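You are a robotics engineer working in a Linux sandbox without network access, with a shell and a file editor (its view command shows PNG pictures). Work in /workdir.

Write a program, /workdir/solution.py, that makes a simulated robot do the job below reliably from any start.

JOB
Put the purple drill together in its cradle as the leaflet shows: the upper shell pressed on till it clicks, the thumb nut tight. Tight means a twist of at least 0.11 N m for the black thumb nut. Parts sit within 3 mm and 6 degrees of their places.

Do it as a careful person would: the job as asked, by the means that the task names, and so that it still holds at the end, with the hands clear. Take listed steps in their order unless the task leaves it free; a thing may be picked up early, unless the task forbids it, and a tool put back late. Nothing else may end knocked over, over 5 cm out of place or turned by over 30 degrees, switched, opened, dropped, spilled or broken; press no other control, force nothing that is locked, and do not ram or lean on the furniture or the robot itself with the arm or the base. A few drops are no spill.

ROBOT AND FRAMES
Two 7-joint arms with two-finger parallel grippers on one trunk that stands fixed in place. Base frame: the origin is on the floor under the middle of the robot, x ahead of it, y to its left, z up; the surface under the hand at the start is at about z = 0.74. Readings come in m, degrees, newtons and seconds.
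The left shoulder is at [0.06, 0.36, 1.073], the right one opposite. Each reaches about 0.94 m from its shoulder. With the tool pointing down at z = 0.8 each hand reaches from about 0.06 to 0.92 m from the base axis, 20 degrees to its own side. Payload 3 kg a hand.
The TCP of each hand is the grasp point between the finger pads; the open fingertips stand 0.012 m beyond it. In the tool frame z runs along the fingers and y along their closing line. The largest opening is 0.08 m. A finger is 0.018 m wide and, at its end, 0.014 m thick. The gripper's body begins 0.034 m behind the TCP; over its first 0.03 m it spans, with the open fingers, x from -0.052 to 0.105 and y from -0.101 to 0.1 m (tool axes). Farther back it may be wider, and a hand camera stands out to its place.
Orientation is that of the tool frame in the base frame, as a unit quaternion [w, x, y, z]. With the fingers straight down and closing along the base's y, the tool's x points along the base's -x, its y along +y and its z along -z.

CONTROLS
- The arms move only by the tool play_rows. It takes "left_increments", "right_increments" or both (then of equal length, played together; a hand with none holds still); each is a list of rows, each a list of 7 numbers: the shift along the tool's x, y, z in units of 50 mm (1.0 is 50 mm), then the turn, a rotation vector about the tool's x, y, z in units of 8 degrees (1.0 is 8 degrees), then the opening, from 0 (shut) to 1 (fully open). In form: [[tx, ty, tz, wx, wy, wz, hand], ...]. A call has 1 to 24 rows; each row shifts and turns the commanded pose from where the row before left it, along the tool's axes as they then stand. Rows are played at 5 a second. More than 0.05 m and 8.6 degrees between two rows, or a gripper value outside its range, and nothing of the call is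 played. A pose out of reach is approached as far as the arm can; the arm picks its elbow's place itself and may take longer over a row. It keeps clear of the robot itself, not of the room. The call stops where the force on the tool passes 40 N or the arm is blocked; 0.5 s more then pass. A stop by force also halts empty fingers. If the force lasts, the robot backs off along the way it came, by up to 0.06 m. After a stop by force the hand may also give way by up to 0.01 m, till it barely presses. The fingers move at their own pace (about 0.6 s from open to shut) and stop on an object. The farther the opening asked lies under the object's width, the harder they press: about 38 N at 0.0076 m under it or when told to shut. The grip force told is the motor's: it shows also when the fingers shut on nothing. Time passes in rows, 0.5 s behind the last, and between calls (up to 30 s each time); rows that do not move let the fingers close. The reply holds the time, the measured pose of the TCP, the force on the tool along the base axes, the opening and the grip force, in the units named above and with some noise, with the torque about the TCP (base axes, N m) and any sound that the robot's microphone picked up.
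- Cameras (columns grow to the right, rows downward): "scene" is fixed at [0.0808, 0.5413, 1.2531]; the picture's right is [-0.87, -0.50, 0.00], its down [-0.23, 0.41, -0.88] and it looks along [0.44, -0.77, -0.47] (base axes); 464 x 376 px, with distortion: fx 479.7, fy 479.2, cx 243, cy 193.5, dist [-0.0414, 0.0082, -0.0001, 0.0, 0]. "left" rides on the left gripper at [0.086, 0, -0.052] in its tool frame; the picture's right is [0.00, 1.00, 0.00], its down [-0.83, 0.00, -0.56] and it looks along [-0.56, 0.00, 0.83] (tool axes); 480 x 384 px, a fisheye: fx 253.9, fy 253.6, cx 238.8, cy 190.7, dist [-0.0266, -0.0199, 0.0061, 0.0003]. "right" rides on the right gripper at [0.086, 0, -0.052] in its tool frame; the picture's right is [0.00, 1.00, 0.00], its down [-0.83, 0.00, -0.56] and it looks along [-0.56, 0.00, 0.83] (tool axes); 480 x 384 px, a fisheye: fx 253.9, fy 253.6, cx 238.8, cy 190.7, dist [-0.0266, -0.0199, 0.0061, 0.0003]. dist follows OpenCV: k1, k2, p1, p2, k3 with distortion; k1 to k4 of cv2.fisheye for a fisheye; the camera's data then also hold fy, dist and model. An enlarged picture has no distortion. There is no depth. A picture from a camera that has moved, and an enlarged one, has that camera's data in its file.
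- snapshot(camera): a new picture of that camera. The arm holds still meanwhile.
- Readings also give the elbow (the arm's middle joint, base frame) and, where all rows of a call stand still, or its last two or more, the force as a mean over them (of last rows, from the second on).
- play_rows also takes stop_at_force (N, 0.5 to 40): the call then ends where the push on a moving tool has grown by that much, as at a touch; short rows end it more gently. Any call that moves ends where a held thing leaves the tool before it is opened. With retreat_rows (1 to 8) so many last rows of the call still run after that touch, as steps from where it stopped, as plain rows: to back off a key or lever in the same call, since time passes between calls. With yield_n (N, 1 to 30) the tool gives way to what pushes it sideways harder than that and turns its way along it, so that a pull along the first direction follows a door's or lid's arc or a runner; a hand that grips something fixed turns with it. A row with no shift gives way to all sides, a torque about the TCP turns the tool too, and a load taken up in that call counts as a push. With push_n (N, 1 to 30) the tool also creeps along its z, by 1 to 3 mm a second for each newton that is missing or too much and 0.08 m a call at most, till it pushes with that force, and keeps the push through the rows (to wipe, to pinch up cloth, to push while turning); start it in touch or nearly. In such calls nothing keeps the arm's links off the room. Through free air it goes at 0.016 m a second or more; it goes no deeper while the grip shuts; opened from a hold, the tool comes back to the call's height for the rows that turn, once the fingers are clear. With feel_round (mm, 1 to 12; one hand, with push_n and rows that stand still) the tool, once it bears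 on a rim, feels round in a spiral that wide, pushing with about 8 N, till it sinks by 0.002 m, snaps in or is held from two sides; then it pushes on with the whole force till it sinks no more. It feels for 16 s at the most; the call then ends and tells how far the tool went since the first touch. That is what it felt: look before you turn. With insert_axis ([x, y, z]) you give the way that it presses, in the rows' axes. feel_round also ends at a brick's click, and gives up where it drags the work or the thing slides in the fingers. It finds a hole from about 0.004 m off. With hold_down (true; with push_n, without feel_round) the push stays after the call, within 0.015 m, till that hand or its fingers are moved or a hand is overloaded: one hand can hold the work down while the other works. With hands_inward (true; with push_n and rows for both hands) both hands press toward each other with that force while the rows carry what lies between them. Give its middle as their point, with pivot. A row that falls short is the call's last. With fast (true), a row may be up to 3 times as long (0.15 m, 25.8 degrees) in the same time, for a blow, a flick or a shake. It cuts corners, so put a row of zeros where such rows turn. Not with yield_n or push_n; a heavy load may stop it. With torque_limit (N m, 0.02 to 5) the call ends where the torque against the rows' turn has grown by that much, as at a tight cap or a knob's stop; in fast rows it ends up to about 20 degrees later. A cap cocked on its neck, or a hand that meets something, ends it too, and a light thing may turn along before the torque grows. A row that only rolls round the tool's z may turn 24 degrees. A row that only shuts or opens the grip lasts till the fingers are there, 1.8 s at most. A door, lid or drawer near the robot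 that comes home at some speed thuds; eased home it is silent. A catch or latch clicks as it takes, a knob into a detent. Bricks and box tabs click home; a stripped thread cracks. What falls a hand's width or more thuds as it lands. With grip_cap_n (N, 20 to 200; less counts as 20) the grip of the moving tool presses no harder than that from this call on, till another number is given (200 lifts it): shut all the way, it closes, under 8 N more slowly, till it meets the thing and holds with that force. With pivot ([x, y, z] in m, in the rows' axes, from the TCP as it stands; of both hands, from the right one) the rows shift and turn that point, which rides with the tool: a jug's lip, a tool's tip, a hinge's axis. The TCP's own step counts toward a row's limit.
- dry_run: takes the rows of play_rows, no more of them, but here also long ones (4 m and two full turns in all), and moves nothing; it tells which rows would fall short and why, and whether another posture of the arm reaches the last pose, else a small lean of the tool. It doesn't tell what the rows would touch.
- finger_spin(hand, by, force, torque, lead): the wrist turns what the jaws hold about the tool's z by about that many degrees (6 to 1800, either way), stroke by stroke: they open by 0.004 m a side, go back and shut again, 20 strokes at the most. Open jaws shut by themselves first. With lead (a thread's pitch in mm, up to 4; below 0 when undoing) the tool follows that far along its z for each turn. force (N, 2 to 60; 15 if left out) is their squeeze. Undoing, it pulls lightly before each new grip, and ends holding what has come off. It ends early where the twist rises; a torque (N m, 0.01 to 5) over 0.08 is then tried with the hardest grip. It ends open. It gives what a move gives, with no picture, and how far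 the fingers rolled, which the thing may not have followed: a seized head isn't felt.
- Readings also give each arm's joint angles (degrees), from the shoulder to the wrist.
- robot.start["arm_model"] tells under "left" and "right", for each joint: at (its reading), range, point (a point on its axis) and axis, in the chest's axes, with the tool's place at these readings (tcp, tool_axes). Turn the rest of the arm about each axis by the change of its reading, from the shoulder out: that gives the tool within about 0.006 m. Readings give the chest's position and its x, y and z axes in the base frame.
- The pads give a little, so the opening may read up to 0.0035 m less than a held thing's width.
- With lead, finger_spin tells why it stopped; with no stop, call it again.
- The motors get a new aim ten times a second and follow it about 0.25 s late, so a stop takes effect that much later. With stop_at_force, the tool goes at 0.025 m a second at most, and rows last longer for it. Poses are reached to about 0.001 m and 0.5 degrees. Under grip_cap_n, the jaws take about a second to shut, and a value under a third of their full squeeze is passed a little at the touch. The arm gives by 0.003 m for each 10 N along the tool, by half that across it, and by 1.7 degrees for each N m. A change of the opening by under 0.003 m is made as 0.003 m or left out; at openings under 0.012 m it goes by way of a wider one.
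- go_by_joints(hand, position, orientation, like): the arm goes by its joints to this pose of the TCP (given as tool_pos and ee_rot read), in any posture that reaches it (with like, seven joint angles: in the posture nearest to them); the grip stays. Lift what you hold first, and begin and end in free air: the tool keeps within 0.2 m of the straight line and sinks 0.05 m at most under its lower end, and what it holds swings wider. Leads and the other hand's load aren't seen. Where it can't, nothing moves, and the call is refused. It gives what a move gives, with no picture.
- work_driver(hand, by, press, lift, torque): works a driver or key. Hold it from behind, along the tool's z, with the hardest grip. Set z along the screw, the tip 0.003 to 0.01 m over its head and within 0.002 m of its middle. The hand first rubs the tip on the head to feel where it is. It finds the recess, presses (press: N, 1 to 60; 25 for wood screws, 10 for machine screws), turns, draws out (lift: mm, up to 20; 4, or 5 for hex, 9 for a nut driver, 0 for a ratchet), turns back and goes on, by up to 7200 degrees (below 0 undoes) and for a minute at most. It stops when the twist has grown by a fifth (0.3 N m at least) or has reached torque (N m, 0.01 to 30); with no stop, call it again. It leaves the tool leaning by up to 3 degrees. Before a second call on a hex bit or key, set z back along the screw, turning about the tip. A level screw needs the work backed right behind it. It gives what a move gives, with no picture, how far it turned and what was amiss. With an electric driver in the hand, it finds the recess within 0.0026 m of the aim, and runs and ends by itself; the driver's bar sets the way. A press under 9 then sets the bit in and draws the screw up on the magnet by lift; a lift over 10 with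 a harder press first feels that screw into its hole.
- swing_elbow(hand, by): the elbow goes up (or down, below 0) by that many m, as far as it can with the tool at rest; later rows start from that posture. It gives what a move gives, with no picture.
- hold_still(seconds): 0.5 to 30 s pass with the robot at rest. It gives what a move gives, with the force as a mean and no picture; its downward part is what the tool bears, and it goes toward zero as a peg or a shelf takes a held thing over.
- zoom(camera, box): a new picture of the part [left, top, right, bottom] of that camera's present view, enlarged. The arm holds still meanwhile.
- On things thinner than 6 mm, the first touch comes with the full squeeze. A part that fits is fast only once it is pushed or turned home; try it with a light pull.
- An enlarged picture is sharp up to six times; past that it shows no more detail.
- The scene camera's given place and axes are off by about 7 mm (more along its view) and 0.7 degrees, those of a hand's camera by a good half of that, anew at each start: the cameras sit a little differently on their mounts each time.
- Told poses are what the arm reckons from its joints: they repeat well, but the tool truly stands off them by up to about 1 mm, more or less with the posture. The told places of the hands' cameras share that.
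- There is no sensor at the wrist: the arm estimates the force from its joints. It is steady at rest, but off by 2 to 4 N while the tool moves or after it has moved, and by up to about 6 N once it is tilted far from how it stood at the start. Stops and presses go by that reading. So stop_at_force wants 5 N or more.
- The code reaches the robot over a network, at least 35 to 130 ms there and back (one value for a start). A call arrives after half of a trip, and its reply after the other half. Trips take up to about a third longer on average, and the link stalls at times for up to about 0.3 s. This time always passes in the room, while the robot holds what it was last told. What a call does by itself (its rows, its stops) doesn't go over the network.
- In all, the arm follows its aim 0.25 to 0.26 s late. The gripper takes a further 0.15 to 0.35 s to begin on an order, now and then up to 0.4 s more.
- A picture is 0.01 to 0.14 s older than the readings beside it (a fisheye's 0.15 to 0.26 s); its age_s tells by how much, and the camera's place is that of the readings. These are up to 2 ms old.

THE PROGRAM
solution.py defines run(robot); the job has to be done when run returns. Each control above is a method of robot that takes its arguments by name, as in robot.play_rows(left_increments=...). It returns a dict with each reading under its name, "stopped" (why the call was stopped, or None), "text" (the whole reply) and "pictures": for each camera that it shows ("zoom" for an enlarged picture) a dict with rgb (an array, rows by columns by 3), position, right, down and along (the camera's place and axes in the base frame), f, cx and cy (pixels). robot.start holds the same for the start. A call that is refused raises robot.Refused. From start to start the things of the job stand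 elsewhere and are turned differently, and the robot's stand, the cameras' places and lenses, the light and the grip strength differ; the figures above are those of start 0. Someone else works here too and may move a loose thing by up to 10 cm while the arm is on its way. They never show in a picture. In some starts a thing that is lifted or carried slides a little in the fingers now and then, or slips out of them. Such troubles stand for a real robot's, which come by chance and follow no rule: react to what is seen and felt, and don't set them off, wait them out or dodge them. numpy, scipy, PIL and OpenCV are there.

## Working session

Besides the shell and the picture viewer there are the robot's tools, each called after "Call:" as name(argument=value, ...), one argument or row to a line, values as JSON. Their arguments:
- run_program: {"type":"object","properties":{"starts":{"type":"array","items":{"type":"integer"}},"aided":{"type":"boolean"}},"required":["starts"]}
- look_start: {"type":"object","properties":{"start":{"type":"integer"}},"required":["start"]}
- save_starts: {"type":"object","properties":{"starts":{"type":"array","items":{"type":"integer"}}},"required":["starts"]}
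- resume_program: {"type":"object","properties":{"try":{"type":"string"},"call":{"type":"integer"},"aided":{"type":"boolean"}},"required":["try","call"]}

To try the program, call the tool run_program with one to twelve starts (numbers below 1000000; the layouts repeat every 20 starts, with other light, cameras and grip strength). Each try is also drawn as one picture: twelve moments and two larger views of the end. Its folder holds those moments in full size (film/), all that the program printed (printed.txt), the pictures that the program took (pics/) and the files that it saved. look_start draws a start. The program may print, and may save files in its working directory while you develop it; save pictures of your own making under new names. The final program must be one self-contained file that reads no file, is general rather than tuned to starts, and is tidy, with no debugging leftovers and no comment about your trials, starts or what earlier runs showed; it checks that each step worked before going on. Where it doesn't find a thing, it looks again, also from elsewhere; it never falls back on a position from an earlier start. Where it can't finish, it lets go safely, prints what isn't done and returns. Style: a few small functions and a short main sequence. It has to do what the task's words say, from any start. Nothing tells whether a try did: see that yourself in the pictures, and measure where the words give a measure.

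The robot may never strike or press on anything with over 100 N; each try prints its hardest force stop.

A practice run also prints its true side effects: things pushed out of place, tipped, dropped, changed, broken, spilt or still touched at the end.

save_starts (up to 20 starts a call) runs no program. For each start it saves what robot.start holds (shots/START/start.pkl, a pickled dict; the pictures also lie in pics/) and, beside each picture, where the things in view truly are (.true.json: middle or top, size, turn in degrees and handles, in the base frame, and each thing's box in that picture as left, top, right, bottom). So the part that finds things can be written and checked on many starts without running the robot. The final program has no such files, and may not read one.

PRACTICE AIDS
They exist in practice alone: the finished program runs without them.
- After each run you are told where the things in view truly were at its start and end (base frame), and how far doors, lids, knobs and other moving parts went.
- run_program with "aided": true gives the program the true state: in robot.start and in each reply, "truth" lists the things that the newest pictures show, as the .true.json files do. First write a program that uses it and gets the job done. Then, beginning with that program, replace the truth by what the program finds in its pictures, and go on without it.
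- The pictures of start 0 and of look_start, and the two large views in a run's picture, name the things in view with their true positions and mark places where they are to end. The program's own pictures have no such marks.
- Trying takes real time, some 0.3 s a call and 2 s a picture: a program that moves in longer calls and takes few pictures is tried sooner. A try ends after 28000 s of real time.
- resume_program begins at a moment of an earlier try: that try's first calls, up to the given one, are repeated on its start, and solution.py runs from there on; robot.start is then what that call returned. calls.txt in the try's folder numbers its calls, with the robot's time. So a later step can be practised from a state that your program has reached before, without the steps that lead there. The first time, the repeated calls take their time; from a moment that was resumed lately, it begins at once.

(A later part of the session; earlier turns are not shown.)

```bash
cd /workdir && cat src/f_job.py
```

```text
# ---------------------------------------------------------------- moving a part

def sight(bench, arm, part):
    """Measure the part once more, with the hand already over it. Returns the view."""
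    was = part.pose
    view = arm.look(moved(was, part.shape.skin), 22)
    poses = [frame(*shift) @ was for shift in sorted(product(np.arange(-15, 16, 1.5), repeat=2), key=norm)]
    pose, merit = best_fit(part.shape, poses, view, ON_TABLE, bench.solids(part), step=2)
    if merit < 0.3 or apart(was, pose)[0] > 5:
        raise Mishap(f'the {part.name} is not where it was')
    part.pose = pose
    return view


def reach_for(arm, tool, approach):
    """Bring the fingers in gently from a little way off."""
    arm.settle(approach)
    if arm.feel(tool, 5, 9) or apart(arm.pose, tool)[0] > 2.5:
        raise Mishap('the fingers met something on their way in')
    arm.settle(tool)


def take(bench, part, plan):
    """Grip the part as planned, measure how it sits in the fingers, and lift it."""
    arm, others, tilt = plan.arm, bench.solids(part), 0.3 if plan.square else 5
    arm.grip = min(80, plan.opening)
    bench.travel(arm, part.pose @ plan.grip @ frame(z=-55))
    views = [sight(bench, arm, part)]
    reach_for(arm, part.pose @ plan.grip, part.pose @ plan.grip @ frame(z=-30))
    views.append(arm.look(moved(part.pose, part.shape.skin)))
    part.pose = fit(part.shape, part.pose, views, (1.5, 1.5, 1, tilt, tilt, 2), others, 1.2)[0]
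    arm.load, arm.held = part, inv(plan.grip)
    arm.set_grip(0)
    view = arm.look(moved(part.pose, part.shape.skin))
    part.pose = fit(part.shape, part.pose, [view], (1.5, 1.5, 0.1, tilt, tilt, 2), others, 1.2)[0]
    seems, arm.plainness = fit(part.shape, part.pose, [view], IN_HAND, others, 0.5, axes=view.tool)
    if abs(arm.opening + 1 - plan.width) > (3 if plan.square else 5) or arm.plainness < 0.25:
        let_go(arm, plan.opening)
        raise Mishap(f'the fingers did not close on the {part.name}')
    arm.held, arm.seemed, arm.width = inv(view.tool) @ part.pose, inv(view.tool) @ seems, arm.opening
    arm.go([raised(arm.aim, 45)])
    check_hold(arm)


def check_hold(arm):
    if abs(arm.opening - arm.width) > 3:
        raise Mishap(f'the {arm.load.name} slipped out of the fingers')


def measure_hold(bench, arm):
    """See whether the load has slid in the fingers, and note where it now sits. Returns False if that stays unknown."""
    shape, others = arm.load.shape, bench.solids(arm.load)
    view = arm.look(moved(arm.pose @ arm.held, shape.skin), 30)
    check_hold(arm)
    slides = sorted(product(range(-7, 8), range(-4, 10), range(-15, 16, 3)), key=norm)
    for swing in 0, 22, -22, 44, -44:
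        poses = [view.tool @ frame(x, 0, z + 7, ry=swing + ry) @ frame(z=-7) @ arm.seemed for x, z, ry in slides]
        seems, merit = best_fit(shape, poses, view, IN_HAND, others, axes=view.tool)
        if merit > 0.8 * arm.plainness:
            if seen_shift(shape, view.tool @ arm.seemed, seems, view, others) > (0.8 if shape is UPPER_SHELL else 1.2):
                seems = inv(view.tool) @ seems
                arm.held, arm.seemed = seems @ inv(arm.seemed) @ arm.held, seems
            return True
    return False


def as_planned(plan):
    return max(apart(plan.grip, inv(plan.arm.held))) < 3


def let_go(arm, opening):
    """Open the fingers this far and draw them back."""
    arm.set_grip(opening)
    arm.rest()
    arm.load = None
    arm.go([arm.aim @ frame(z=-20), raised(arm.aim @ frame(z=-20), 30)])


def set_down(bench, part, plan):
    arm = plan.arm
    bench.travel(arm, raised(plan.goal, 30) @ inv(arm.held))
    if measure_hold(bench, arm) and not as_planned(plan):
        plan = setting_aside(bench, replace(plan, grip=inv(arm.held)), part)
        bench.travel(arm, raised(plan.goal, 30) @ inv(arm.held))
    arm.feel(raised(plan.goal, 0.3) @ inv(arm.held), 4, 8)
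    check_hold(arm)
    let_go(arm, plan.width + RELEASE)
    part.pose = plan.goal
    if bench.stands(part, part.pose):
        part.upset, part.tried_grips = False, part.tried_grips[:-1]


def set_aside(bench, part, plan):
    take(bench, part, plan)
    set_down(bench, part, plan)


def drag(bench, part, plan):
    """Draw the part over the mat with the shut fingers resting on top of it."""
    arm, start = plan.arm, part.pose @ plan.grip
    arm.grip = 0
    bench.travel(arm, raised(start, 30))
    arm.settle(raised(start, 6))
    if not arm.feel(raised(start, -6), 1, 6):
        raise Mishap(f'the fingers did not meet the {part.name}')
    arm.go([raised(arm.aim, -2)])
    arm.feel(plan.goal @ inv(part.pose) @ arm.aim, 4, 15)
    arm.go([raised(arm.aim, 45)])
    part.pose = plan.goal


def recover(bench):
    """Lift the hands clear of the table, and put down what they still hold."""
    for arm in bench.arms:
        arm.rest()
        part, arm.aim = arm.load, arm.pose
        if part:
            part.pose = frame(*(arm.pose @ arm.held)[:2, 3]) @ bench.upright(part.shape)
        arm.move(raised(arm.aim, max(0, bench.table + 130 - arm.aim[2, 3])))
        arm.rest(1)
        arm.load, arm.width = part if arm.opening > 2 else None, arm.opening
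        if arm.load:
            set_down(bench, part, setting_aside(bench, Plan(0, arm, inv(arm.held), arm.opening + 1), part))


# ---------------------------------------------------------------- seating a part

def sight_seat(bench, part, plan):
    """The plan, with its goal corrected by how the lower shell looks when the empty hand is over the seat."""
    arm = plan.arm
    arm.grip = plan.width + RELEASE
    bench.travel(arm, raised(plan.goal, part.entry + 12) @ plan.grip)
    view = arm.look(ring(*plan.goal[:2, 3], arm.shell[2, 3], max(55, part.shape.length / 2)))
    shell = fit(LOWER_SHELL, arm.shell, [view], (0.7, 0.7, 0.4, 0.08, 0.08, 0.3), bench.solids(shell=False), 0.8)[0]
    return replace(plan, goal=shell @ inv(arm.shell) @ plan.goal)


def allow_for_slide(bench, part, plan):
    """The plan, made good for the way in which the part now sits in the fingers."""
    if measure_hold(bench, plan.arm):
        anew = leaving(bench, replace(plan, grip=inv(plan.arm.held)), plan.goal, part.drop + 1, bench.points(part))
        if anew.cost < np.inf or as_planned(plan):
            return anew if anew.cost < np.inf else plan
    raise Mishap(f'the {part.name} has slid too far in the fingers')


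def lower(bench, part, plan):
    """Lower the load into its seat. Where it meets a rim, try again a little to the side."""
    arm, goal = plan.arm, plan.goal
    for x, y in [(0, 0), (0, 0), *ring(0, 0, 0, 0.9)[:-1:10, :2], *ring(0, 0, 0, 1.7)[:-1:5, :2]]:
        there, lift = frame(x, y) @ goal, max(plan.lift, part.proud)
        arm.settle(raised(there, part.entry + 2) @ inv(arm.held), moved(arm.held, part.shape.corners), 0.3)
        arm.move(raised(there, lift) @ inv(arm.held), step=2, stop_at_force=11 if part.shape is NUT else 7)
        check_hold(arm)
        height = (arm.pose @ arm.held - goal)[2, 3]
        if height < lift + 3:
            return
        arm.go([raised(arm.aim, part.entry + 4 - height)])
        plan = allow_for_slide(bench, part, plan)
    raise Mishap(f'the {part.name} did not go in')


def inspect(bench, arm, part):
    """Measure the part where it should now sit."""
    seat = arm.shell @ frame(*part.seat)
    view = arm.look(moved(seat, part.shape.skin), 16)
    poses = [raised(seat, z) @ frame(rx=rx, ry=ry)
             for z, rx, ry in product(range(14), *[(0, -5, 5, -10, 10, -15, 15)] * 2)]
    part.pose, merit = best_fit(part.shape, poses, view, (0.7, 0.7, 3, 3, 3, 1.5), bench.solids(part))
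    if merit < 0.25:
        raise Mishap(f'the {part.name} is not seen in its seat')


def sits(part, shell, proud):
    """Whether the part lies in its seat, or no higher over it than proud."""
    offs = [unframe(inv(shell @ frame(*part.seat)) @ part.pose @ same) for same in part.likenesses()]
    return any(norm(off[:2]) < 2.5 and -2.5 < off[2] < proud + 2 and norm(off[3:5]) < 5 and abs(off[5]) < 8
               for off in offs)


def upright_tool(bench, point, opening):
    """The arm and the upright tool pose that best suit this point of the lower shell's frame."""
    points, boxes = bench.points(), hand_boxes(opening)
    choices = [(arm, tool_pose(moved(arm.shell, point), yaw)) for arm in bench.arms for yaw in range(0, 360, 15)]
    return min(choices, key=lambda choice: strain(bench, *choice) + 0.05 * choice[0].wrist_yaw(choice[1])[1]
               + 2 * choice[0].sign - min(5, bench.room(raised(choice[1], 2), boxes, points)))


def press(bench, point, force):
    """Press down with the shut fingers on this point of the lower shell's frame. Returns the arm that did it."""
    arm, tool = upright_tool(bench, np.add(point, (0, 0, 12)), 0)
    arm.grip = 0
    bench.travel(arm, raised(tool, 25))
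    arm.go([raised(tool, 5)])
    arm.move(raised(tool, -6 - 0.4 * force), step=1.2, stop_at_force=force)
    arm.go([raised(tool, 40)])
    return arm


def put_in(bench, part, plan):
    """Carry the part to its seat and see that it is down in it; if it is not, give it a light push."""
    arm = plan.arm
    take(bench, part, plan)
    bench.travel(arm, raised(plan.goal, part.entry + 12) @ inv(arm.held))
    lower(bench, part, allow_for_slide(bench, part, plan))
    part.pose = plan.goal
    let_go(arm, plan.width + RELEASE)
    inspect(bench, arm, part)
    if not sits(part, arm.shell, part.proud) and not part.proud:
        points = moved(inv(arm.shell) @ part.pose, part.shape.skin)
        arm = press(bench, points[points[:, 2] > points[:, 2].max() - 2].mean(0), 9)
        inspect(bench, arm, part)
    if not sits(part, arm.shell, part.proud):
        raise Mishap(f'the {part.name} is not down in its seat')


def place(bench, part):
    """Get the part into its seat, first moving it or others aside where that is needed."""
    for _ in range(20):
        mover = next((other for other in bench.parts if other.upset), None) or in_the_way(bench) or part
        was_upset = mover.upset
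        bench.locate(mover)
        if mover is part and sits(part, bench.shell, part.proud):
            break
        if was_upset and not mover.upset:
            continue
        mover.upset = True
        plan = choose(bench, mover, seat=mover is part)
        mover.tried_grips += ((plan.arm, plan.grip),)
        if plan.action == 'seat':
            put_in(bench, part, sight_seat(bench, part, plan))
            break
        (drag if plan.action == 'drag' else set_aside)(bench, mover, plan)
    else:
        raise Mishap(f'the {part.name} could not be got ready to go in')
    part.pose, part.upset, part.seated = bench.shell @ frame(*part.seat), False, True


# ---------------------------------------------------------------- closing the drill

def press_shut(bench, shell):
    """Press on the upper shell till it clicks, and see that it is down."""
    for point, force in product(((-5, 15, 22), (-18, -30, 22), (-10, 62, 28)), (30, 37)):
        arm = press(bench, point, force)
        inspect(bench, arm, shell)
        if any(ear.heard_click for ear in bench.arms) and sits(shell, arm.shell, 0):
            return
    raise Mishap('the upper shell did not click')


def tighten(bench, nut):
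    """Spin the nut down its stud till it is tight."""
    arm, tool = upright_tool(bench, np.add(nut.seat, (0, 0, 11)), 34)
    arm.grip, tight = 34, False
    bench.travel(arm, raised(tool, 30))
    for torque in [0.18] * 6 + [0.14] * 2:
        inspect(bench, arm, nut)
        height = (nut.pose - arm.shell)[2, 3] - nut.seat[2]
        if tight and height < 2.5:
            return arm.go([raised(arm.aim, 40)])
        arm.settle(raised(tool, max(0, height - 1)))
        arm.note(bench.robot.finger_spin(hand=arm.side, by=900, force=15, torque=torque, lead=0.8))
        arm.aim, tight = arm.pose, 'torque asked' in (arm.reply['stopped'] or '')
    raise Mishap('the thumb nut did not get tight')


def withdraw(bench):
    recover(bench)
    for arm in bench.arms:
        bench.park(arm)


def attempt(bench, step, *parts):
    """Do the step, getting clear and starting it again after each mishap. Returns whether it was done."""
    for mishaps in range(8):
        try:
            if mishaps:
                recover(bench)
            step(bench, *parts)
            return True
        except (Mishap, bench.robot.Refused) as mishap:
            print('Mishap:', mishap)
    return False


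def run(robot):
    bench = Bench(robot)
    *inner, shell, holder, nut = bench.parts
    steps = [('find the cradle and the parts', Bench.explore),
             *[(f'put in the {part.name}', place, part) for part in inner],
             ('put on the upper shell', place, shell), ('press it shut', press_shut, shell),
             ('put on the bit holder', place, holder),
             ('put on the thumb nut', place, nut), ('tighten it', tighten, nut)]
    try:
        while steps and attempt(bench, *steps[0][1:]):
            steps.pop(0)
    finally:
        attempt(bench, withdraw)
        print('Not done: ' + ', '.join(step[0] for step in steps) if steps else 'The drill is together.')
```

```bash
cd /workdir && ./mk && wc -l solution.py
```

```text
1865 solution.py
```

Call:
run_program(
  starts=[120,122,123,126,127,129,130,135,132,139,138,136],
)

```text
start 120: the program ran to its end; ended at 1104 s after 767 calls; force stops 0; side effects: none; picture: runs/034_start120/film.png
truly, at the start (base frame, m): drill motor middle [0.779, -0.1, 0.758], turned -78.0 degrees; drill gearbox middle [0.661, -0.386, 0.762], turned -62.0 degrees; trigger switch middle [0.763, -0.22, 0.752], turned 87.0 degrees; speed control board middle [0.425, -0.602, 0.751], turned 86.0 degrees; contact block middle [0.445, -0.104, 0.751], turned 74.0 degrees; work light middle [0.526, -0.388, 0.75], turned -23.0 degrees; direction slider middle [0.455, -0.269, 0.769], turned -62.0 degrees; bit holder middle [0.713, -0.571, 0.746], turned -68.0 degrees; upper drill shell middle [0.579, 0.066, 0.755], turned 44.0 degrees; black thumb nut middle [0.473, -0.439, 0.749], turned 154.0 degrees; battery cell middle [0.592, 0.243, 0.766], turned 90.0 degrees; battery cover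 middle [0.705, 0.27, 0.776], turned -90.0 degrees; battery cell middle [0.538, 0.243, 0.766], turned 90.0 degrees; battery cell middle [0.592, 0.297, 0.766], turned 90.0 degrees; cell stand middle [0.565, 0.27, 0.748], turned -90.0 degrees; battery cell middle [0.538, 0.297, 0.766], turned 90.0 degrees
truly, at the end (base frame, m): drill motor middle [0.69, -0.13, 0.779], turned -90.0 degrees; drill gearbox middle [0.689, -0.232, 0.779], turned -90.0 degrees; trigger switch middle [0.635, -0.162, 0.779], turned -91.0 degrees; contact block middle [0.532, -0.14, 0.779], turned -90.0 degrees; work light middle [0.542, -0.188, 0.779], turned -90.0 degrees; direction slider middle [0.66, -0.154, 0.779], turned -90.0 degrees; bit holder middle [0.542, -0.13, 0.806], turned -91.0 degrees; upper drill shell middle [0.62, -0.153, 0.794], turned -91.0 degrees; black thumb nut middle [0.542, -0.106, 0.822], turned 65.0 degrees; battery cell middle [0.538, 0.583, 0.766], turned 90.0 degrees; battery cell middle [0.538, 0.297, 0.766], turned 90.0 degrees; slider stand middle [0.455, -0.269, 0.752], turned -62.0 degrees; battery case middle [0.6, 0.437, 0.761], turned -90.0 degrees; battery cell middle [0.538, 0.637, 0.766], turned 90.0 degrees; battery cell middle [0.592, 0.583, 0.766], turned 90.0 degrees; battery cell middle [0.592, 0.297, 0.766], turned 90.0 degrees
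The drill is together.

start 122: the program ran to its end; ended at 1123 s after 691 calls; force stops 0; side effects: none; picture: runs/034_start122/film.png
truly, at the start (base frame, m): drill motor middle [0.656, -0.267, 0.758], turned 100.0 degrees; drill gearbox middle [0.738, -0.334, 0.762], turned 84.0 degrees; trigger switch middle [0.625, -0.176, 0.752], turned 104.0 degrees; speed control board middle [0.617, -0.411, 0.751], turned 101.0 degrees; contact block middle [0.423, 0.019, 0.751], turned -128.0 degrees; work light middle [0.462, -0.339, 0.75], turned 164.0 degrees; direction slider middle [0.501, -0.124, 0.769], turned -95.0 degrees; bit holder middle [0.538, -0.22, 0.746], turned -9.0 degrees; upper drill shell middle [0.472, 0.231, 0.755], turned 117.0 degrees; black thumb nut middle [0.494, -0.29, 0.749], turned -60.0 degrees; lower drill shell middle [0.621, -0.003, 0.79], turned -90.0 degrees; battery cell middle [0.592, 0.393, 0.766], turned 90.0 degrees; battery cell middle [0.538, 0.393, 0.766], turned 90.0 degrees; purple drill leaflet middle [0.909, 0.039, 0.873], turned -91.0 degrees; battery cover middle [0.705, 0.42, 0.776], turned -90.0 degrees; cell stand middle [0.565, 0.42, 0.748], turned -90.0 degrees
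truly, at the end (base frame, m): drill motor middle [0.691, 0.02, 0.779], turned -91.0 degrees; drill gearbox middle [0.69, -0.081, 0.779], turned -90.0 degrees; trigger switch middle [0.636, -0.013, 0.779], turned -90.0 degrees; speed control board middle [0.589, 0.015, 0.779], turned 89.0 degrees; contact block middle [0.532, 0.009, 0.779], turned -90.0 degrees; direction slider middle [0.661, -0.004, 0.779], turned 90.0 degrees; bit holder middle [0.543, 0.02, 0.806], turned -91.0 degrees; upper drill shell middle [0.621, -0.004, 0.794], turned -90.0 degrees; black thumb nut middle [0.543, 0.043, 0.822], turned -140.0 degrees; battery cell middle [0.538, 0.447, 0.766], turned 90.0 degrees; battery cell middle [0.538, 0.393, 0.766], turned 90.0 degrees; battery cell middle [0.592, 0.447, 0.766], turned 90.0 degrees; cell stand middle [0.565, 0.42, 0.748], turned -90.0 degrees; battery cell middle [0.592, 0.393, 0.766], turned 90.0 degrees; battery case middle [0.6, 0.587, 0.761], turned -90.0 degrees; battery cover middle [0.705, 0.42, 0.776], turned -90.0 degrees
Mishap: the right arm was stopped: stopped in row 2 (right hand): the held thing left the tool; the commanded pose is now the measured one
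The drill is together.

start 123: the program ran to its end; ended at 1052 s after 663 calls; force stops 0; side effects: none; picture: runs/034_start123/film.png
truly, at the start (base frame, m): drill motor middle [0.559, 0.036, 0.758], turned 0.0 degrees; drill gearbox middle [0.893, -0.355, 0.762], turned -142.0 degrees; trigger switch middle [0.693, -0.386, 0.752], turned -165.0 degrees; speed control board middle [0.479, -0.321, 0.751], turned -113.0 degrees; contact block middle [0.596, -0.175, 0.751], turned 159.0 degrees; work light middle [0.575, -0.233, 0.75], turned -115.0 degrees; direction slider middle [0.544, -0.052, 0.769], turned -82.0 degrees; bit holder middle [0.777, -0.313, 0.746], turned 122.0 degrees; upper drill shell middle [0.686, 0.203, 0.755], turned 28.0 degrees; black thumb nut middle [0.675, -0.284, 0.749], turned -54.0 degrees; slider stand middle [0.544, -0.052, 0.752], turned -82.0 degrees; battery cell middle [0.688, 0.393, 0.766], turned 90.0 degrees; battery cell middle [0.742, 0.393, 0.766], turned 90.0 degrees; battery cell middle [0.688, 0.447, 0.766], turned 90.0 degrees; lower drill shell middle [0.771, -0.003, 0.79], turned -90.0 degrees
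truly, at the end (base frame, m): drill motor middle [0.84, 0.021, 0.779], turned -90.0 degrees; drill gearbox middle [0.84, -0.08, 0.779], turned -90.0 degrees; trigger switch middle [0.785, -0.012, 0.779], turned -90.0 degrees; speed control board middle [0.738, 0.015, 0.779], turned 90.0 degrees; contact block middle [0.681, 0.01, 0.779], turned -90.0 degrees; work light middle [0.692, -0.039, 0.779], turned -90.0 degrees; direction slider middle [0.81, -0.003, 0.779], turned -90.0 degrees; bit holder middle [0.691, 0.02, 0.806], turned -90.0 degrees; upper drill shell middle [0.77, -0.003, 0.794], turned -90.0 degrees; black thumb nut middle [0.692, 0.043, 0.822], turned -155.0 degrees; battery cell middle [0.688, 0.447, 0.766], turned 90.0 degrees; battery cell middle [0.688, 0.393, 0.766], turned 90.0 degrees
The drill is together.

start 126: the program ran to its end; ended at 996 s after 644 calls; force stops 0; side effects: none; picture: runs/034_start126/film.png
truly, at the start (base frame, m): drill motor middle [0.796, -0.183, 0.758], turned -1.0 degrees; drill gearbox middle [0.758, -0.346, 0.762], turned -9.0 degrees; trigger switch middle [0.697, -0.465, 0.752], turned -12.0 degrees; speed control board middle [0.528, -0.013, 0.751], turned 48.0 degrees; contact block middle [0.51, -0.277, 0.751], turned -16.0 degrees; work light middle [0.729, -0.251, 0.75], turned -122.0 degrees; direction slider middle [0.48, -0.121, 0.769], turned -61.0 degrees; bit holder middle [0.631, -0.247, 0.746], turned 110.0 degrees; upper drill shell middle [0.719, 0.157, 0.755], turned -133.0 degrees; black thumb nut middle [0.597, -0.405, 0.749], turned 139.0 degrees; slider stand middle [0.48, -0.121, 0.752], turned -61.0 degrees; lower drill shell middle [0.671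, -0.053, 0.79], turned -90.0 degrees; battery cell middle [0.588, 0.343, 0.766], turned 90.0 degrees; battery cell middle [0.642, 0.343, 0.766], turned 90.0 degrees; cell stand middle [0.615, 0.37, 0.748], turned -90.0 degrees; battery cell middle [0.588, 0.397, 0.766], turned 90.0 degrees
truly, at the end (base frame, m): drill motor middle [0.74, -0.03, 0.779], turned -91.0 degrees; drill gearbox middle [0.739, -0.132, 0.779], turned -90.0 degrees; trigger switch middle [0.685, -0.063, 0.779], turned -91.0 degrees; speed control board middle [0.638, -0.036, 0.779], turned -90.0 degrees; contact block middle [0.582, -0.041, 0.779], turned -90.0 degrees; work light middle [0.591, -0.089, 0.779], turned -91.0 degrees; direction slider middle [0.71, -0.055, 0.779], turned -90.0 degrees; bit holder middle [0.592, -0.03, 0.806], turned -91.0 degrees; upper drill shell middle [0.67, -0.054, 0.794], turned -90.0 degrees; black thumb nut middle [0.592, -0.007, 0.822], turned 35.0 degrees; battery cell middle [0.588, 0.397, 0.766], turned 90.0 degrees; battery cell middle [0.588, 0.343, 0.766], turned 90.0 degrees; battery cell middle [0.642, 0.397, 0.766], turned 90.0 degrees; cell stand middle [0.615, 0.37, 0.748], turned -90.0 degrees; battery cell middle [0.642, 0.343, 0.766], turned 90.0 degrees; battery case middle [0.65, 0.537, 0.761], turned -90.0 degrees
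The drill is together.

start 127: the program ran to its end; ended at 1094 s after 716 calls; force stops 0; side effects: none; picture: runs/034_start127/film.png
truly, at the start (base frame, m): drill motor middle [0.656, -0.071, 0.758], turned 132.0 degrees; drill gearbox middle [0.739, -0.27, 0.762], turned -90.0 degrees; trigger switch middle [0.661, -0.209, 0.752], turned -4.0 degrees; speed control board middle [0.658, 0.22, 0.751], turned -105.0 degrees; contact block middle [0.631, -0.344, 0.751], turned -44.0 degrees; work light middle [0.761, -0.107, 0.75], turned 69.0 degrees; direction slider middle [0.522, -0.02, 0.769], turned -89.0 degrees; bit holder middle [0.364, -0.055, 0.746], turned -65.0 degrees; upper drill shell middle [0.479, 0.319, 0.755], turned -173.0 degrees; black thumb nut middle [0.453, -0.156, 0.749], turned 25.0 degrees; lower drill shell middle [0.62, 0.097, 0.79], turned -90.0 degrees; battery cell middle [0.592, 0.493, 0.766], turned 90.0 degrees; battery cell middle [0.538, 0.493, 0.766], turned 90.0 degrees; battery cover middle [0.705, 0.52, 0.776], turned -90.0 degrees; cell stand middle [0.565, 0.52, 0.748], turned -90.0 degrees; slider stand middle [0.522, -0.02, 0.752], turned -89.0 degrees
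truly, at the end (base frame, m): drill motor middle [0.691, 0.121, 0.779], turned -90.0 degrees; drill gearbox middle [0.69, 0.02, 0.779], turned -90.0 degrees; trigger switch middle [0.636, 0.088, 0.779], turned -90.0 degrees; speed control board middle [0.589, 0.115, 0.779], turned 90.0 degrees; contact block middle [0.532, 0.11, 0.779], turned -90.0 degrees; work light middle [0.542, 0.061, 0.779], turned -90.0 degrees; direction slider middle [0.66, 0.096, 0.779], turned -90.0 degrees; bit holder middle [0.542, 0.12, 0.806], turned -90.0 degrees; upper drill shell middle [0.621, 0.097, 0.794], turned -90.0 degrees; black thumb nut middle [0.542, 0.143, 0.822], turned -59.0 degrees; battery cell middle [0.538, 0.493, 0.766], turned 90.0 degrees; battery cell middle [0.538, 0.547, 0.766], turned 90.0 degrees; battery cell middle [0.592, 0.493, 0.766], turned 90.0 degrees; cell stand middle [0.565, 0.52, 0.748], turned -90.0 degrees; battery cell middle [0.592, 0.547, 0.766], turned 90.0 degrees; battery cover middle [0.705, 0.52, 0.776], turned -90.0 degrees
The drill is together.

start 129: the program ran to its end; ended at 1139 s after 780 calls; force stops 0; side effects: none; picture: runs/034_start129/film.png
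truly, at the start (base frame, m): drill motor middle [0.545, -0.421, 0.758], turned 132.0 degrees; drill gearbox middle [0.737, -0.235, 0.762], turned -78.0 degrees; trigger switch middle [0.632, -0.136, 0.752], turned 61.0 degrees; speed control board middle [0.373, -0.055, 0.751], turned 127.0 degrees; contact block middle [0.571, -0.318, 0.751], turned 30.0 degrees; work light middle [0.471, -0.269, 0.75], turned -67.0 degrees; direction slider middle [0.458, -0.088, 0.769], turned -70.0 degrees; bit holder middle [0.424, -0.258, 0.746], turned 99.0 degrees; upper drill shell middle [0.624, 0.203, 0.755], turned 35.0 degrees; black thumb nut middle [0.624, -0.282, 0.749], turned 174.0 degrees; lower drill shell middle [0.621, -0.003, 0.79], turned -90.0 degrees; purple drill leaflet middle [0.914, 0.036, 0.873], turned -92.0 degrees; slider stand middle [0.458, -0.088, 0.752], turned -70.0 degrees; battery cell middle [0.592, 0.393, 0.766], turned 90.0 degrees; battery cover middle [0.705, 0.42, 0.776], turned -90.0 degrees; battery cell middle [0.538, 0.393, 0.766], turned 90.0 degrees
truly, at the end (base frame, m): drill motor middle [0.691, 0.021, 0.779], turned -91.0 degrees; drill gearbox middle [0.69, -0.08, 0.779], turned -90.0 degrees; trigger switch middle [0.636, -0.012, 0.779], turned -90.0 degrees; speed control board middle [0.589, 0.015, 0.779], turned -90.0 degrees; contact block middle [0.532, 0.01, 0.779], turned -90.0 degrees; work light middle [0.543, -0.038, 0.779], turned -90.0 degrees; direction slider middle [0.66, -0.004, 0.779], turned 90.0 degrees; bit holder middle [0.542, 0.021, 0.806], turned -90.0 degrees; upper drill shell middle [0.621, -0.003, 0.794], turned -90.0 degrees; black thumb nut middle [0.543, 0.044, 0.822], turned 74.0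 degrees; battery cell middle [0.538, 0.447, 0.766], turned 90.0 degrees; battery cell middle [0.538, 0.393, 0.766], turned 90.0 degrees; battery cell middle [0.592, 0.447, 0.766], turned 90.0 degrees; cell stand middle [0.565, 0.42, 0.748], turned -90.0 degrees; battery cell middle [0.592, 0.393, 0.766], turned 90.0 degrees; battery case middle [0.6, 0.588, 0.761], turned -90.0 degrees
The drill is together.

start 130: the program ran to its end; ended at 1045 s after 721 calls; force stops 0; side effects: none; picture: runs/034_start130/film.png
truly, at the start (base frame, m): drill motor middle [0.776, -0.099, 0.758], turned -85.0 degrees; drill gearbox middle [0.74, -0.435, 0.762], turned -145.0 degrees; trigger switch middle [0.468, -0.432, 0.752], turned 121.0 degrees; speed control board middle [0.7, 0.048, 0.751], turned -177.0 degrees; contact block middle [0.768, -0.181, 0.751], turned -40.0 degrees; work light middle [0.688, -0.27, 0.75], turned 29.0 degrees; direction slider middle [0.482, -0.164, 0.769], turned -79.0 degrees; bit holder middle [0.622, -0.23, 0.746], turned -67.0 degrees; upper drill shell middle [0.509, 0.111, 0.755], turned -156.0 degrees; black thumb nut middle [0.76, -0.242, 0.749], turned 15.0 degrees; slider stand middle [0.482, -0.164, 0.752], turned -79.0 degrees; lower drill shell middle [0.621, -0.103, 0.79], turned -90.0 degrees; battery cell middle [0.538, 0.293, 0.766], turned 90.0 degrees
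truly, at the end (base frame, m): drill motor middle [0.69, -0.079, 0.779], turned -90.0 degrees; drill gearbox middle [0.69, -0.18, 0.779], turned -90.0 degrees; trigger switch middle [0.635, -0.112, 0.779], turned -90.0 degrees; speed control board middle [0.588, -0.084, 0.779], turned 90.0 degrees; contact block middle [0.531, -0.09, 0.779], turned -90.0 degrees; work light middle [0.541, -0.138, 0.779], turned -90.0 degrees; direction slider middle [0.659, -0.103, 0.779], turned 90.0 degrees; bit holder middle [0.542, -0.08, 0.806], turned -89.0 degrees; upper drill shell middle [0.62, -0.102, 0.794], turned -90.0 degrees; black thumb nut middle [0.541, -0.056, 0.822], turned 99.0 degrees; battery cell middle [0.538, 0.347, 0.766], turned 90.0 degrees; battery cell middle [0.538, 0.293, 0.766], turned 90.0 degrees; battery cell middle [0.592, 0.347, 0.766], turned 90.0 degrees; battery case middle [0.6, 0.488, 0.761], turned -90.0 degrees; battery cell middle [0.538, 0.633, 0.766], turned 90.0 degrees; cell stand middle [0.565, 0.32, 0.748], turned -90.0 degrees
The drill is together.

start 135: the program ran to its end; ended at 1200 s after 772 calls; force stops 0; side effects: none; picture: runs/034_start135/film.png
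truly, at the start (base frame, m): drill motor middle [0.669, -0.318, 0.758], turned 142.0 degrees; drill gearbox middle [0.773, -0.146, 0.762], turned -59.0 degrees; trigger switch middle [0.841, -0.288, 0.752], turned 130.0 degrees; speed control board middle [0.512, 0.071, 0.751], turned 42.0 degrees; contact block middle [0.796, -0.034, 0.751], turned 120.0 degrees; work light middle [0.571, -0.221, 0.75], turned 40.0 degrees; direction slider middle [0.642, -0.105, 0.769], turned -84.0 degrees; bit holder middle [0.544, -0.088, 0.746], turned -123.0 degrees; upper drill shell middle [0.669, 0.343, 0.755], turned -80.0 degrees; black thumb nut middle [0.531, -0.315, 0.749], turned -29.0 degrees; lower drill shell middle [0.67, 0.097, 0.79], turned -90.0 degrees; slider stand middle [0.642, -0.105, 0.752], turned -84.0 degrees; battery cell middle [0.588, 0.493, 0.766], turned 90.0 degrees; battery cell middle [0.642, 0.493, 0.766], turned 90.0 degrees; cell stand middle [0.615, 0.52, 0.748], turned -90.0 degrees; battery cell middle [0.588, 0.547, 0.766], turned 90.0 degrees
truly, at the end (base frame, m): drill motor middle [0.741, 0.12, 0.779], turned -90.0 degrees; drill gearbox middle [0.74, 0.019, 0.779], turned -90.0 degrees; trigger switch middle [0.686, 0.088, 0.779], turned -91.0 degrees; speed control board middle [0.639, 0.115, 0.779], turned -91.0 degrees; contact block middle [0.582, 0.11, 0.779], turned -91.0 degrees; work light middle [0.592, 0.062, 0.779], turned -91.0 degrees; direction slider middle [0.71, 0.096, 0.779], turned 90.0 degrees; bit holder middle [0.593, 0.12, 0.806], turned -91.0 degrees; upper drill shell middle [0.671, 0.097, 0.794], turned -91.0 degrees; black thumb nut middle [0.593, 0.144, 0.822], turned -123.0 degrees; battery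 cell middle [0.588, 0.493, 0.766], turned 90.0 degrees; battery cell middle [0.588, 0.547, 0.766], turned 90.0 degrees; battery cell middle [0.642, 0.493, 0.766], turned 90.0 degrees; cell stand middle [0.615, 0.52, 0.748], turned -90.0 degrees; battery cell middle [0.642, 0.547, 0.766], turned 90.0 degrees
Mishap: the gearbox is not where it was
The drill is together.

start 132: the program ran to its end; ended at 1690 s after 1042 calls; force stops 1, the hardest at 40 N; side effects: none; picture: runs/034_start132/film.png
truly, at the start (base frame, m): drill motor middle [0.745, -0.158, 0.758], turned 87.0 degrees; drill gearbox middle [0.889, -0.326, 0.762], turned 7.0 degrees; trigger switch middle [0.697, -0.321, 0.752], turned -38.0 degrees; speed control board middle [0.587, -0.175, 0.751], turned -161.0 degrees; contact block middle [0.509, -0.236, 0.751], turned 153.0 degrees; work light middle [0.865, -0.134, 0.75], turned -145.0 degrees; direction slider middle [0.565, -0.086, 0.769], turned -64.0 degrees; bit holder middle [0.857, -0.419, 0.746], turned -180.0 degrees; upper drill shell middle [0.733, 0.167, 0.755], turned -82.0 degrees; black thumb nut middle [0.64, -0.016, 0.749], turned -159.0 degrees; slider stand middle [0.565, -0.086, 0.752], turned -64.0 degrees; lower drill shell middle [0.771, -0.003, 0.79], turned -90.0 degrees; battery cell middle [0.688, 0.393, 0.766], turned 90.0 degrees; battery cell middle [0.742, 0.393, 0.766], turned 90.0 degrees
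truly, at the end (base frame, m): drill motor middle [0.84, 0.021, 0.779], turned -90.0 degrees; drill gearbox middle [0.84, -0.081, 0.779], turned -90.0 degrees; trigger switch middle [0.785, -0.012, 0.779], turned -90.0 degrees; speed control board middle [0.738, 0.014, 0.779], turned -90.0 degrees; contact block middle [0.681, 0.008, 0.779], turned -90.0 degrees; work light middle [0.692, -0.04, 0.779], turned -90.0 degrees; direction slider middle [0.81, -0.004, 0.779], turned -90.0 degrees; bit holder middle [0.692, 0.019, 0.806], turned -90.0 degrees; upper drill shell middle [0.77, -0.003, 0.794], turned -90.0 degrees; black thumb nut middle [0.692, 0.043, 0.822], turned -125.0 degrees; battery cell middle [0.688, 0.447, 0.766], turned 90.0 degrees; battery cell middle [0.688, 0.393, 0.766], turned 90.0 degrees
Mishap: the fingers did not meet the work light
Mishap: the thumb nut is not seen in its seat
The drill is together.

start 139: the program ran to its end; ended at 1193 s after 730 calls; force stops 0; side effects: none; picture: runs/034_start139/film.png
truly, at the start (base frame, m): drill motor middle [0.429, -0.273, 0.758], turned 106.0 degrees; drill gearbox middle [0.866, -0.051, 0.762], turned 86.0 degrees; trigger switch middle [0.681, -0.266, 0.752], turned 133.0 degrees; speed control board middle [0.743, -0.343, 0.751], turned -129.0 degrees; contact block middle [0.473, -0.142, 0.751], turned -179.0 degrees; work light middle [0.577, 0.014, 0.75], turned -116.0 degrees; direction slider middle [0.509, -0.058, 0.769], turned -112.0 degrees; bit holder middle [0.833, -0.226, 0.746], turned 128.0 degrees; upper drill shell middle [0.635, 0.215, 0.755], turned 142.0 degrees; black thumb nut middle [0.667, -0.132, 0.749], turned 179.0 degrees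; slider stand middle [0.509, -0.058, 0.752], turned -112.0 degrees; lower drill shell middle [0.721, -0.003, 0.79], turned -90.0 degrees; battery cell middle [0.638, 0.393, 0.766], turned 90.0 degrees; battery cell middle [0.692, 0.393, 0.766], turned 90.0 degrees; battery cell middle [0.638, 0.447, 0.766], turned 90.0 degrees; cell stand middle [0.665, 0.42, 0.748], turned -90.0 degrees
truly, at the end (base frame, m): drill motor middle [0.79, 0.021, 0.779], turned -90.0 degrees; drill gearbox middle [0.79, -0.081, 0.779], turned -90.0 degrees; trigger switch middle [0.735, -0.012, 0.779], turned -90.0 degrees; speed control board middle [0.688, 0.014, 0.779], turned 90.0 degrees; contact block middle [0.631, 0.008, 0.779], turned -90.0 degrees; work light middle [0.642, -0.04, 0.779], turned -90.0 degrees; direction slider middle [0.76, -0.004, 0.779], turned -90.0 degrees; bit holder middle [0.642, 0.019, 0.806], turned -89.0 degrees; upper drill shell middle [0.72, -0.003, 0.794], turned -90.0 degrees; black thumb nut middle [0.642, 0.043, 0.822], turned 99.0 degrees; battery cell middle [0.638, 0.447, 0.766], turned 90.0 degrees; battery cell middle [0.638, 0.393, 0.766], turned 90.0 degrees; cell stand middle [0.665, 0.42, 0.748], turned -90.0 degrees; battery cell middle [0.692, 0.447, 0.766], turned 90.0 degrees; battery cell middle [0.692, 0.393, 0.766], turned 90.0 degrees
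The drill is together.

start 138: the program ran to its end; ended at 1132 s after 713 calls; force stops 0; side effects: none; picture: runs/034_start138/film.png
truly, at the start (base frame, m): drill motor middle [0.505, 0.034, 0.758], turned -46.0 degrees; drill gearbox middle [0.765, -0.36, 0.762], turned 45.0 degrees; trigger switch middle [0.716, -0.174, 0.752], turned -173.0 degrees; speed control board middle [0.822, 0.064, 0.751], turned 80.0 degrees; contact block middle [0.58, -0.254, 0.751], turned 168.0 degrees; work light middle [0.806, 0.017, 0.75], turned 105.0 degrees; direction slider middle [0.583, -0.078, 0.769], turned -86.0 degrees; bit holder middle [0.622, -0.409, 0.746], turned 67.0 degrees; upper drill shell middle [0.657, 0.26, 0.755], turned 142.0 degrees; black thumb nut middle [0.467, -0.114, 0.749], turned 156.0 degrees; lower drill shell middle [0.671, 0.047, 0.79], turned -90.0 degrees; battery cell middle [0.588, 0.443, 0.766], turned 90.0 degrees; battery cell middle [0.642, 0.443, 0.766], turned 90.0 degrees; slider stand middle [0.583, -0.078, 0.752], turned -86.0 degrees; battery cell middle [0.588, 0.497, 0.766], turned 90.0 degrees; cell stand middle [0.615, 0.47, 0.748], turned -90.0 degrees
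truly, at the end (base frame, m): drill motor middle [0.74, 0.071, 0.779], turned -90.0 degrees; drill gearbox middle [0.741, -0.031, 0.779], turned -90.0 degrees; trigger switch middle [0.685, 0.038, 0.779], turned -90.0 degrees; speed control board middle [0.638, 0.064, 0.779], turned -90.0 degrees; contact block middle [0.581, 0.059, 0.779], turned -90.0 degrees; work light middle [0.592, 0.01, 0.779], turned -90.0 degrees; direction slider middle [0.71, 0.046, 0.779], turned 90.0 degrees; bit holder middle [0.592, 0.069, 0.806], turned -90.0 degrees; upper drill shell middle [0.671, 0.047, 0.794], turned -90.0 degrees; black thumb nut middle [0.592, 0.092, 0.822], turned 79.0 degrees; battery cell middle [0.588, 0.443, 0.766], turned 90.0 degrees; battery cell middle [0.588, 0.497, 0.766], turned 90.0 degrees; cell stand middle [0.615, 0.47, 0.748], turned -90.0 degrees; battery cell middle [0.642, 0.443, 0.766], turned 90.0 degrees; battery cell middle [0.642, 0.497, 0.766], turned 90.0 degrees; battery case middle [0.65, 0.637, 0.761], turned -90.0 degrees
The drill is together.

start 136: the program ran to its end; ended at 1081 s after 729 calls; force stops 0; side effects: none; picture: runs/034_start136/film.png
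truly, at the start (base frame, m): drill motor middle [0.725, -0.295, 0.758], turned -153.0 degrees; drill gearbox middle [0.885, -0.329, 0.762], turned -12.0 degrees; trigger switch middle [0.493, -0.271, 0.752], turned -77.0 degrees; speed control board middle [0.838, -0.05, 0.751], turned 158.0 degrees; contact block middle [0.508, -0.035, 0.751], turned -72.0 degrees; work light middle [0.598, -0.422, 0.75], turned -47.0 degrees; direction slider middle [0.509, -0.157, 0.769], turned -71.0 degrees; bit holder middle [0.81, -0.143, 0.746], turned -100.0 degrees; upper drill shell middle [0.692, 0.221, 0.755], turned -78.0 degrees; black thumb nut middle [0.751, -0.127, 0.749], turned 93.0 degrees; battery cell middle [0.642, 0.393, 0.766], turned 90.0 degrees; battery cell middle [0.588, 0.393, 0.766], turned 90.0 degrees; lower drill shell middle [0.671, -0.003, 0.79], turned -90.0 degrees; cell stand middle [0.615, 0.42, 0.748], turned -90.0 degrees; battery cell middle [0.642, 0.447, 0.766], turned 90.0 degrees; battery cell middle [0.588, 0.447, 0.766], turned 90.0 degrees
truly, at the end (base frame, m): drill motor middle [0.74, 0.021, 0.779], turned -90.0 degrees; drill gearbox middle [0.74, -0.08, 0.779], turned -90.0 degrees; trigger switch middle [0.684, -0.011, 0.779], turned -91.0 degrees; speed control board middle [0.637, 0.016, 0.779], turned -90.0 degrees; contact block middle [0.582, 0.01, 0.779], turned -90.0 degrees; work light middle [0.591, -0.038, 0.779], turned -90.0 degrees; direction slider middle [0.71, -0.003, 0.779], turned -90.0 degrees; bit holder middle [0.591, 0.021, 0.806], turned -91.0 degrees; upper drill shell middle [0.67, -0.002, 0.794], turned -90.0 degrees; black thumb nut middle [0.592, 0.044, 0.822], turned -25.0 degrees;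 battery cell middle [0.588, 0.447, 0.766], turned 90.0 degrees; battery cell middle [0.588, 0.393, 0.766], turned 90.0 degrees; cell stand middle [0.615, 0.42, 0.748], turned -90.0 degrees; battery cell middle [0.642, 0.447, 0.766], turned 90.0 degrees; battery cell middle [0.642, 0.393, 0.766], turned 90.0 degrees; battery case middle [0.65, 0.588, 0.761], turned -90.0 degrees
The drill is together.
```

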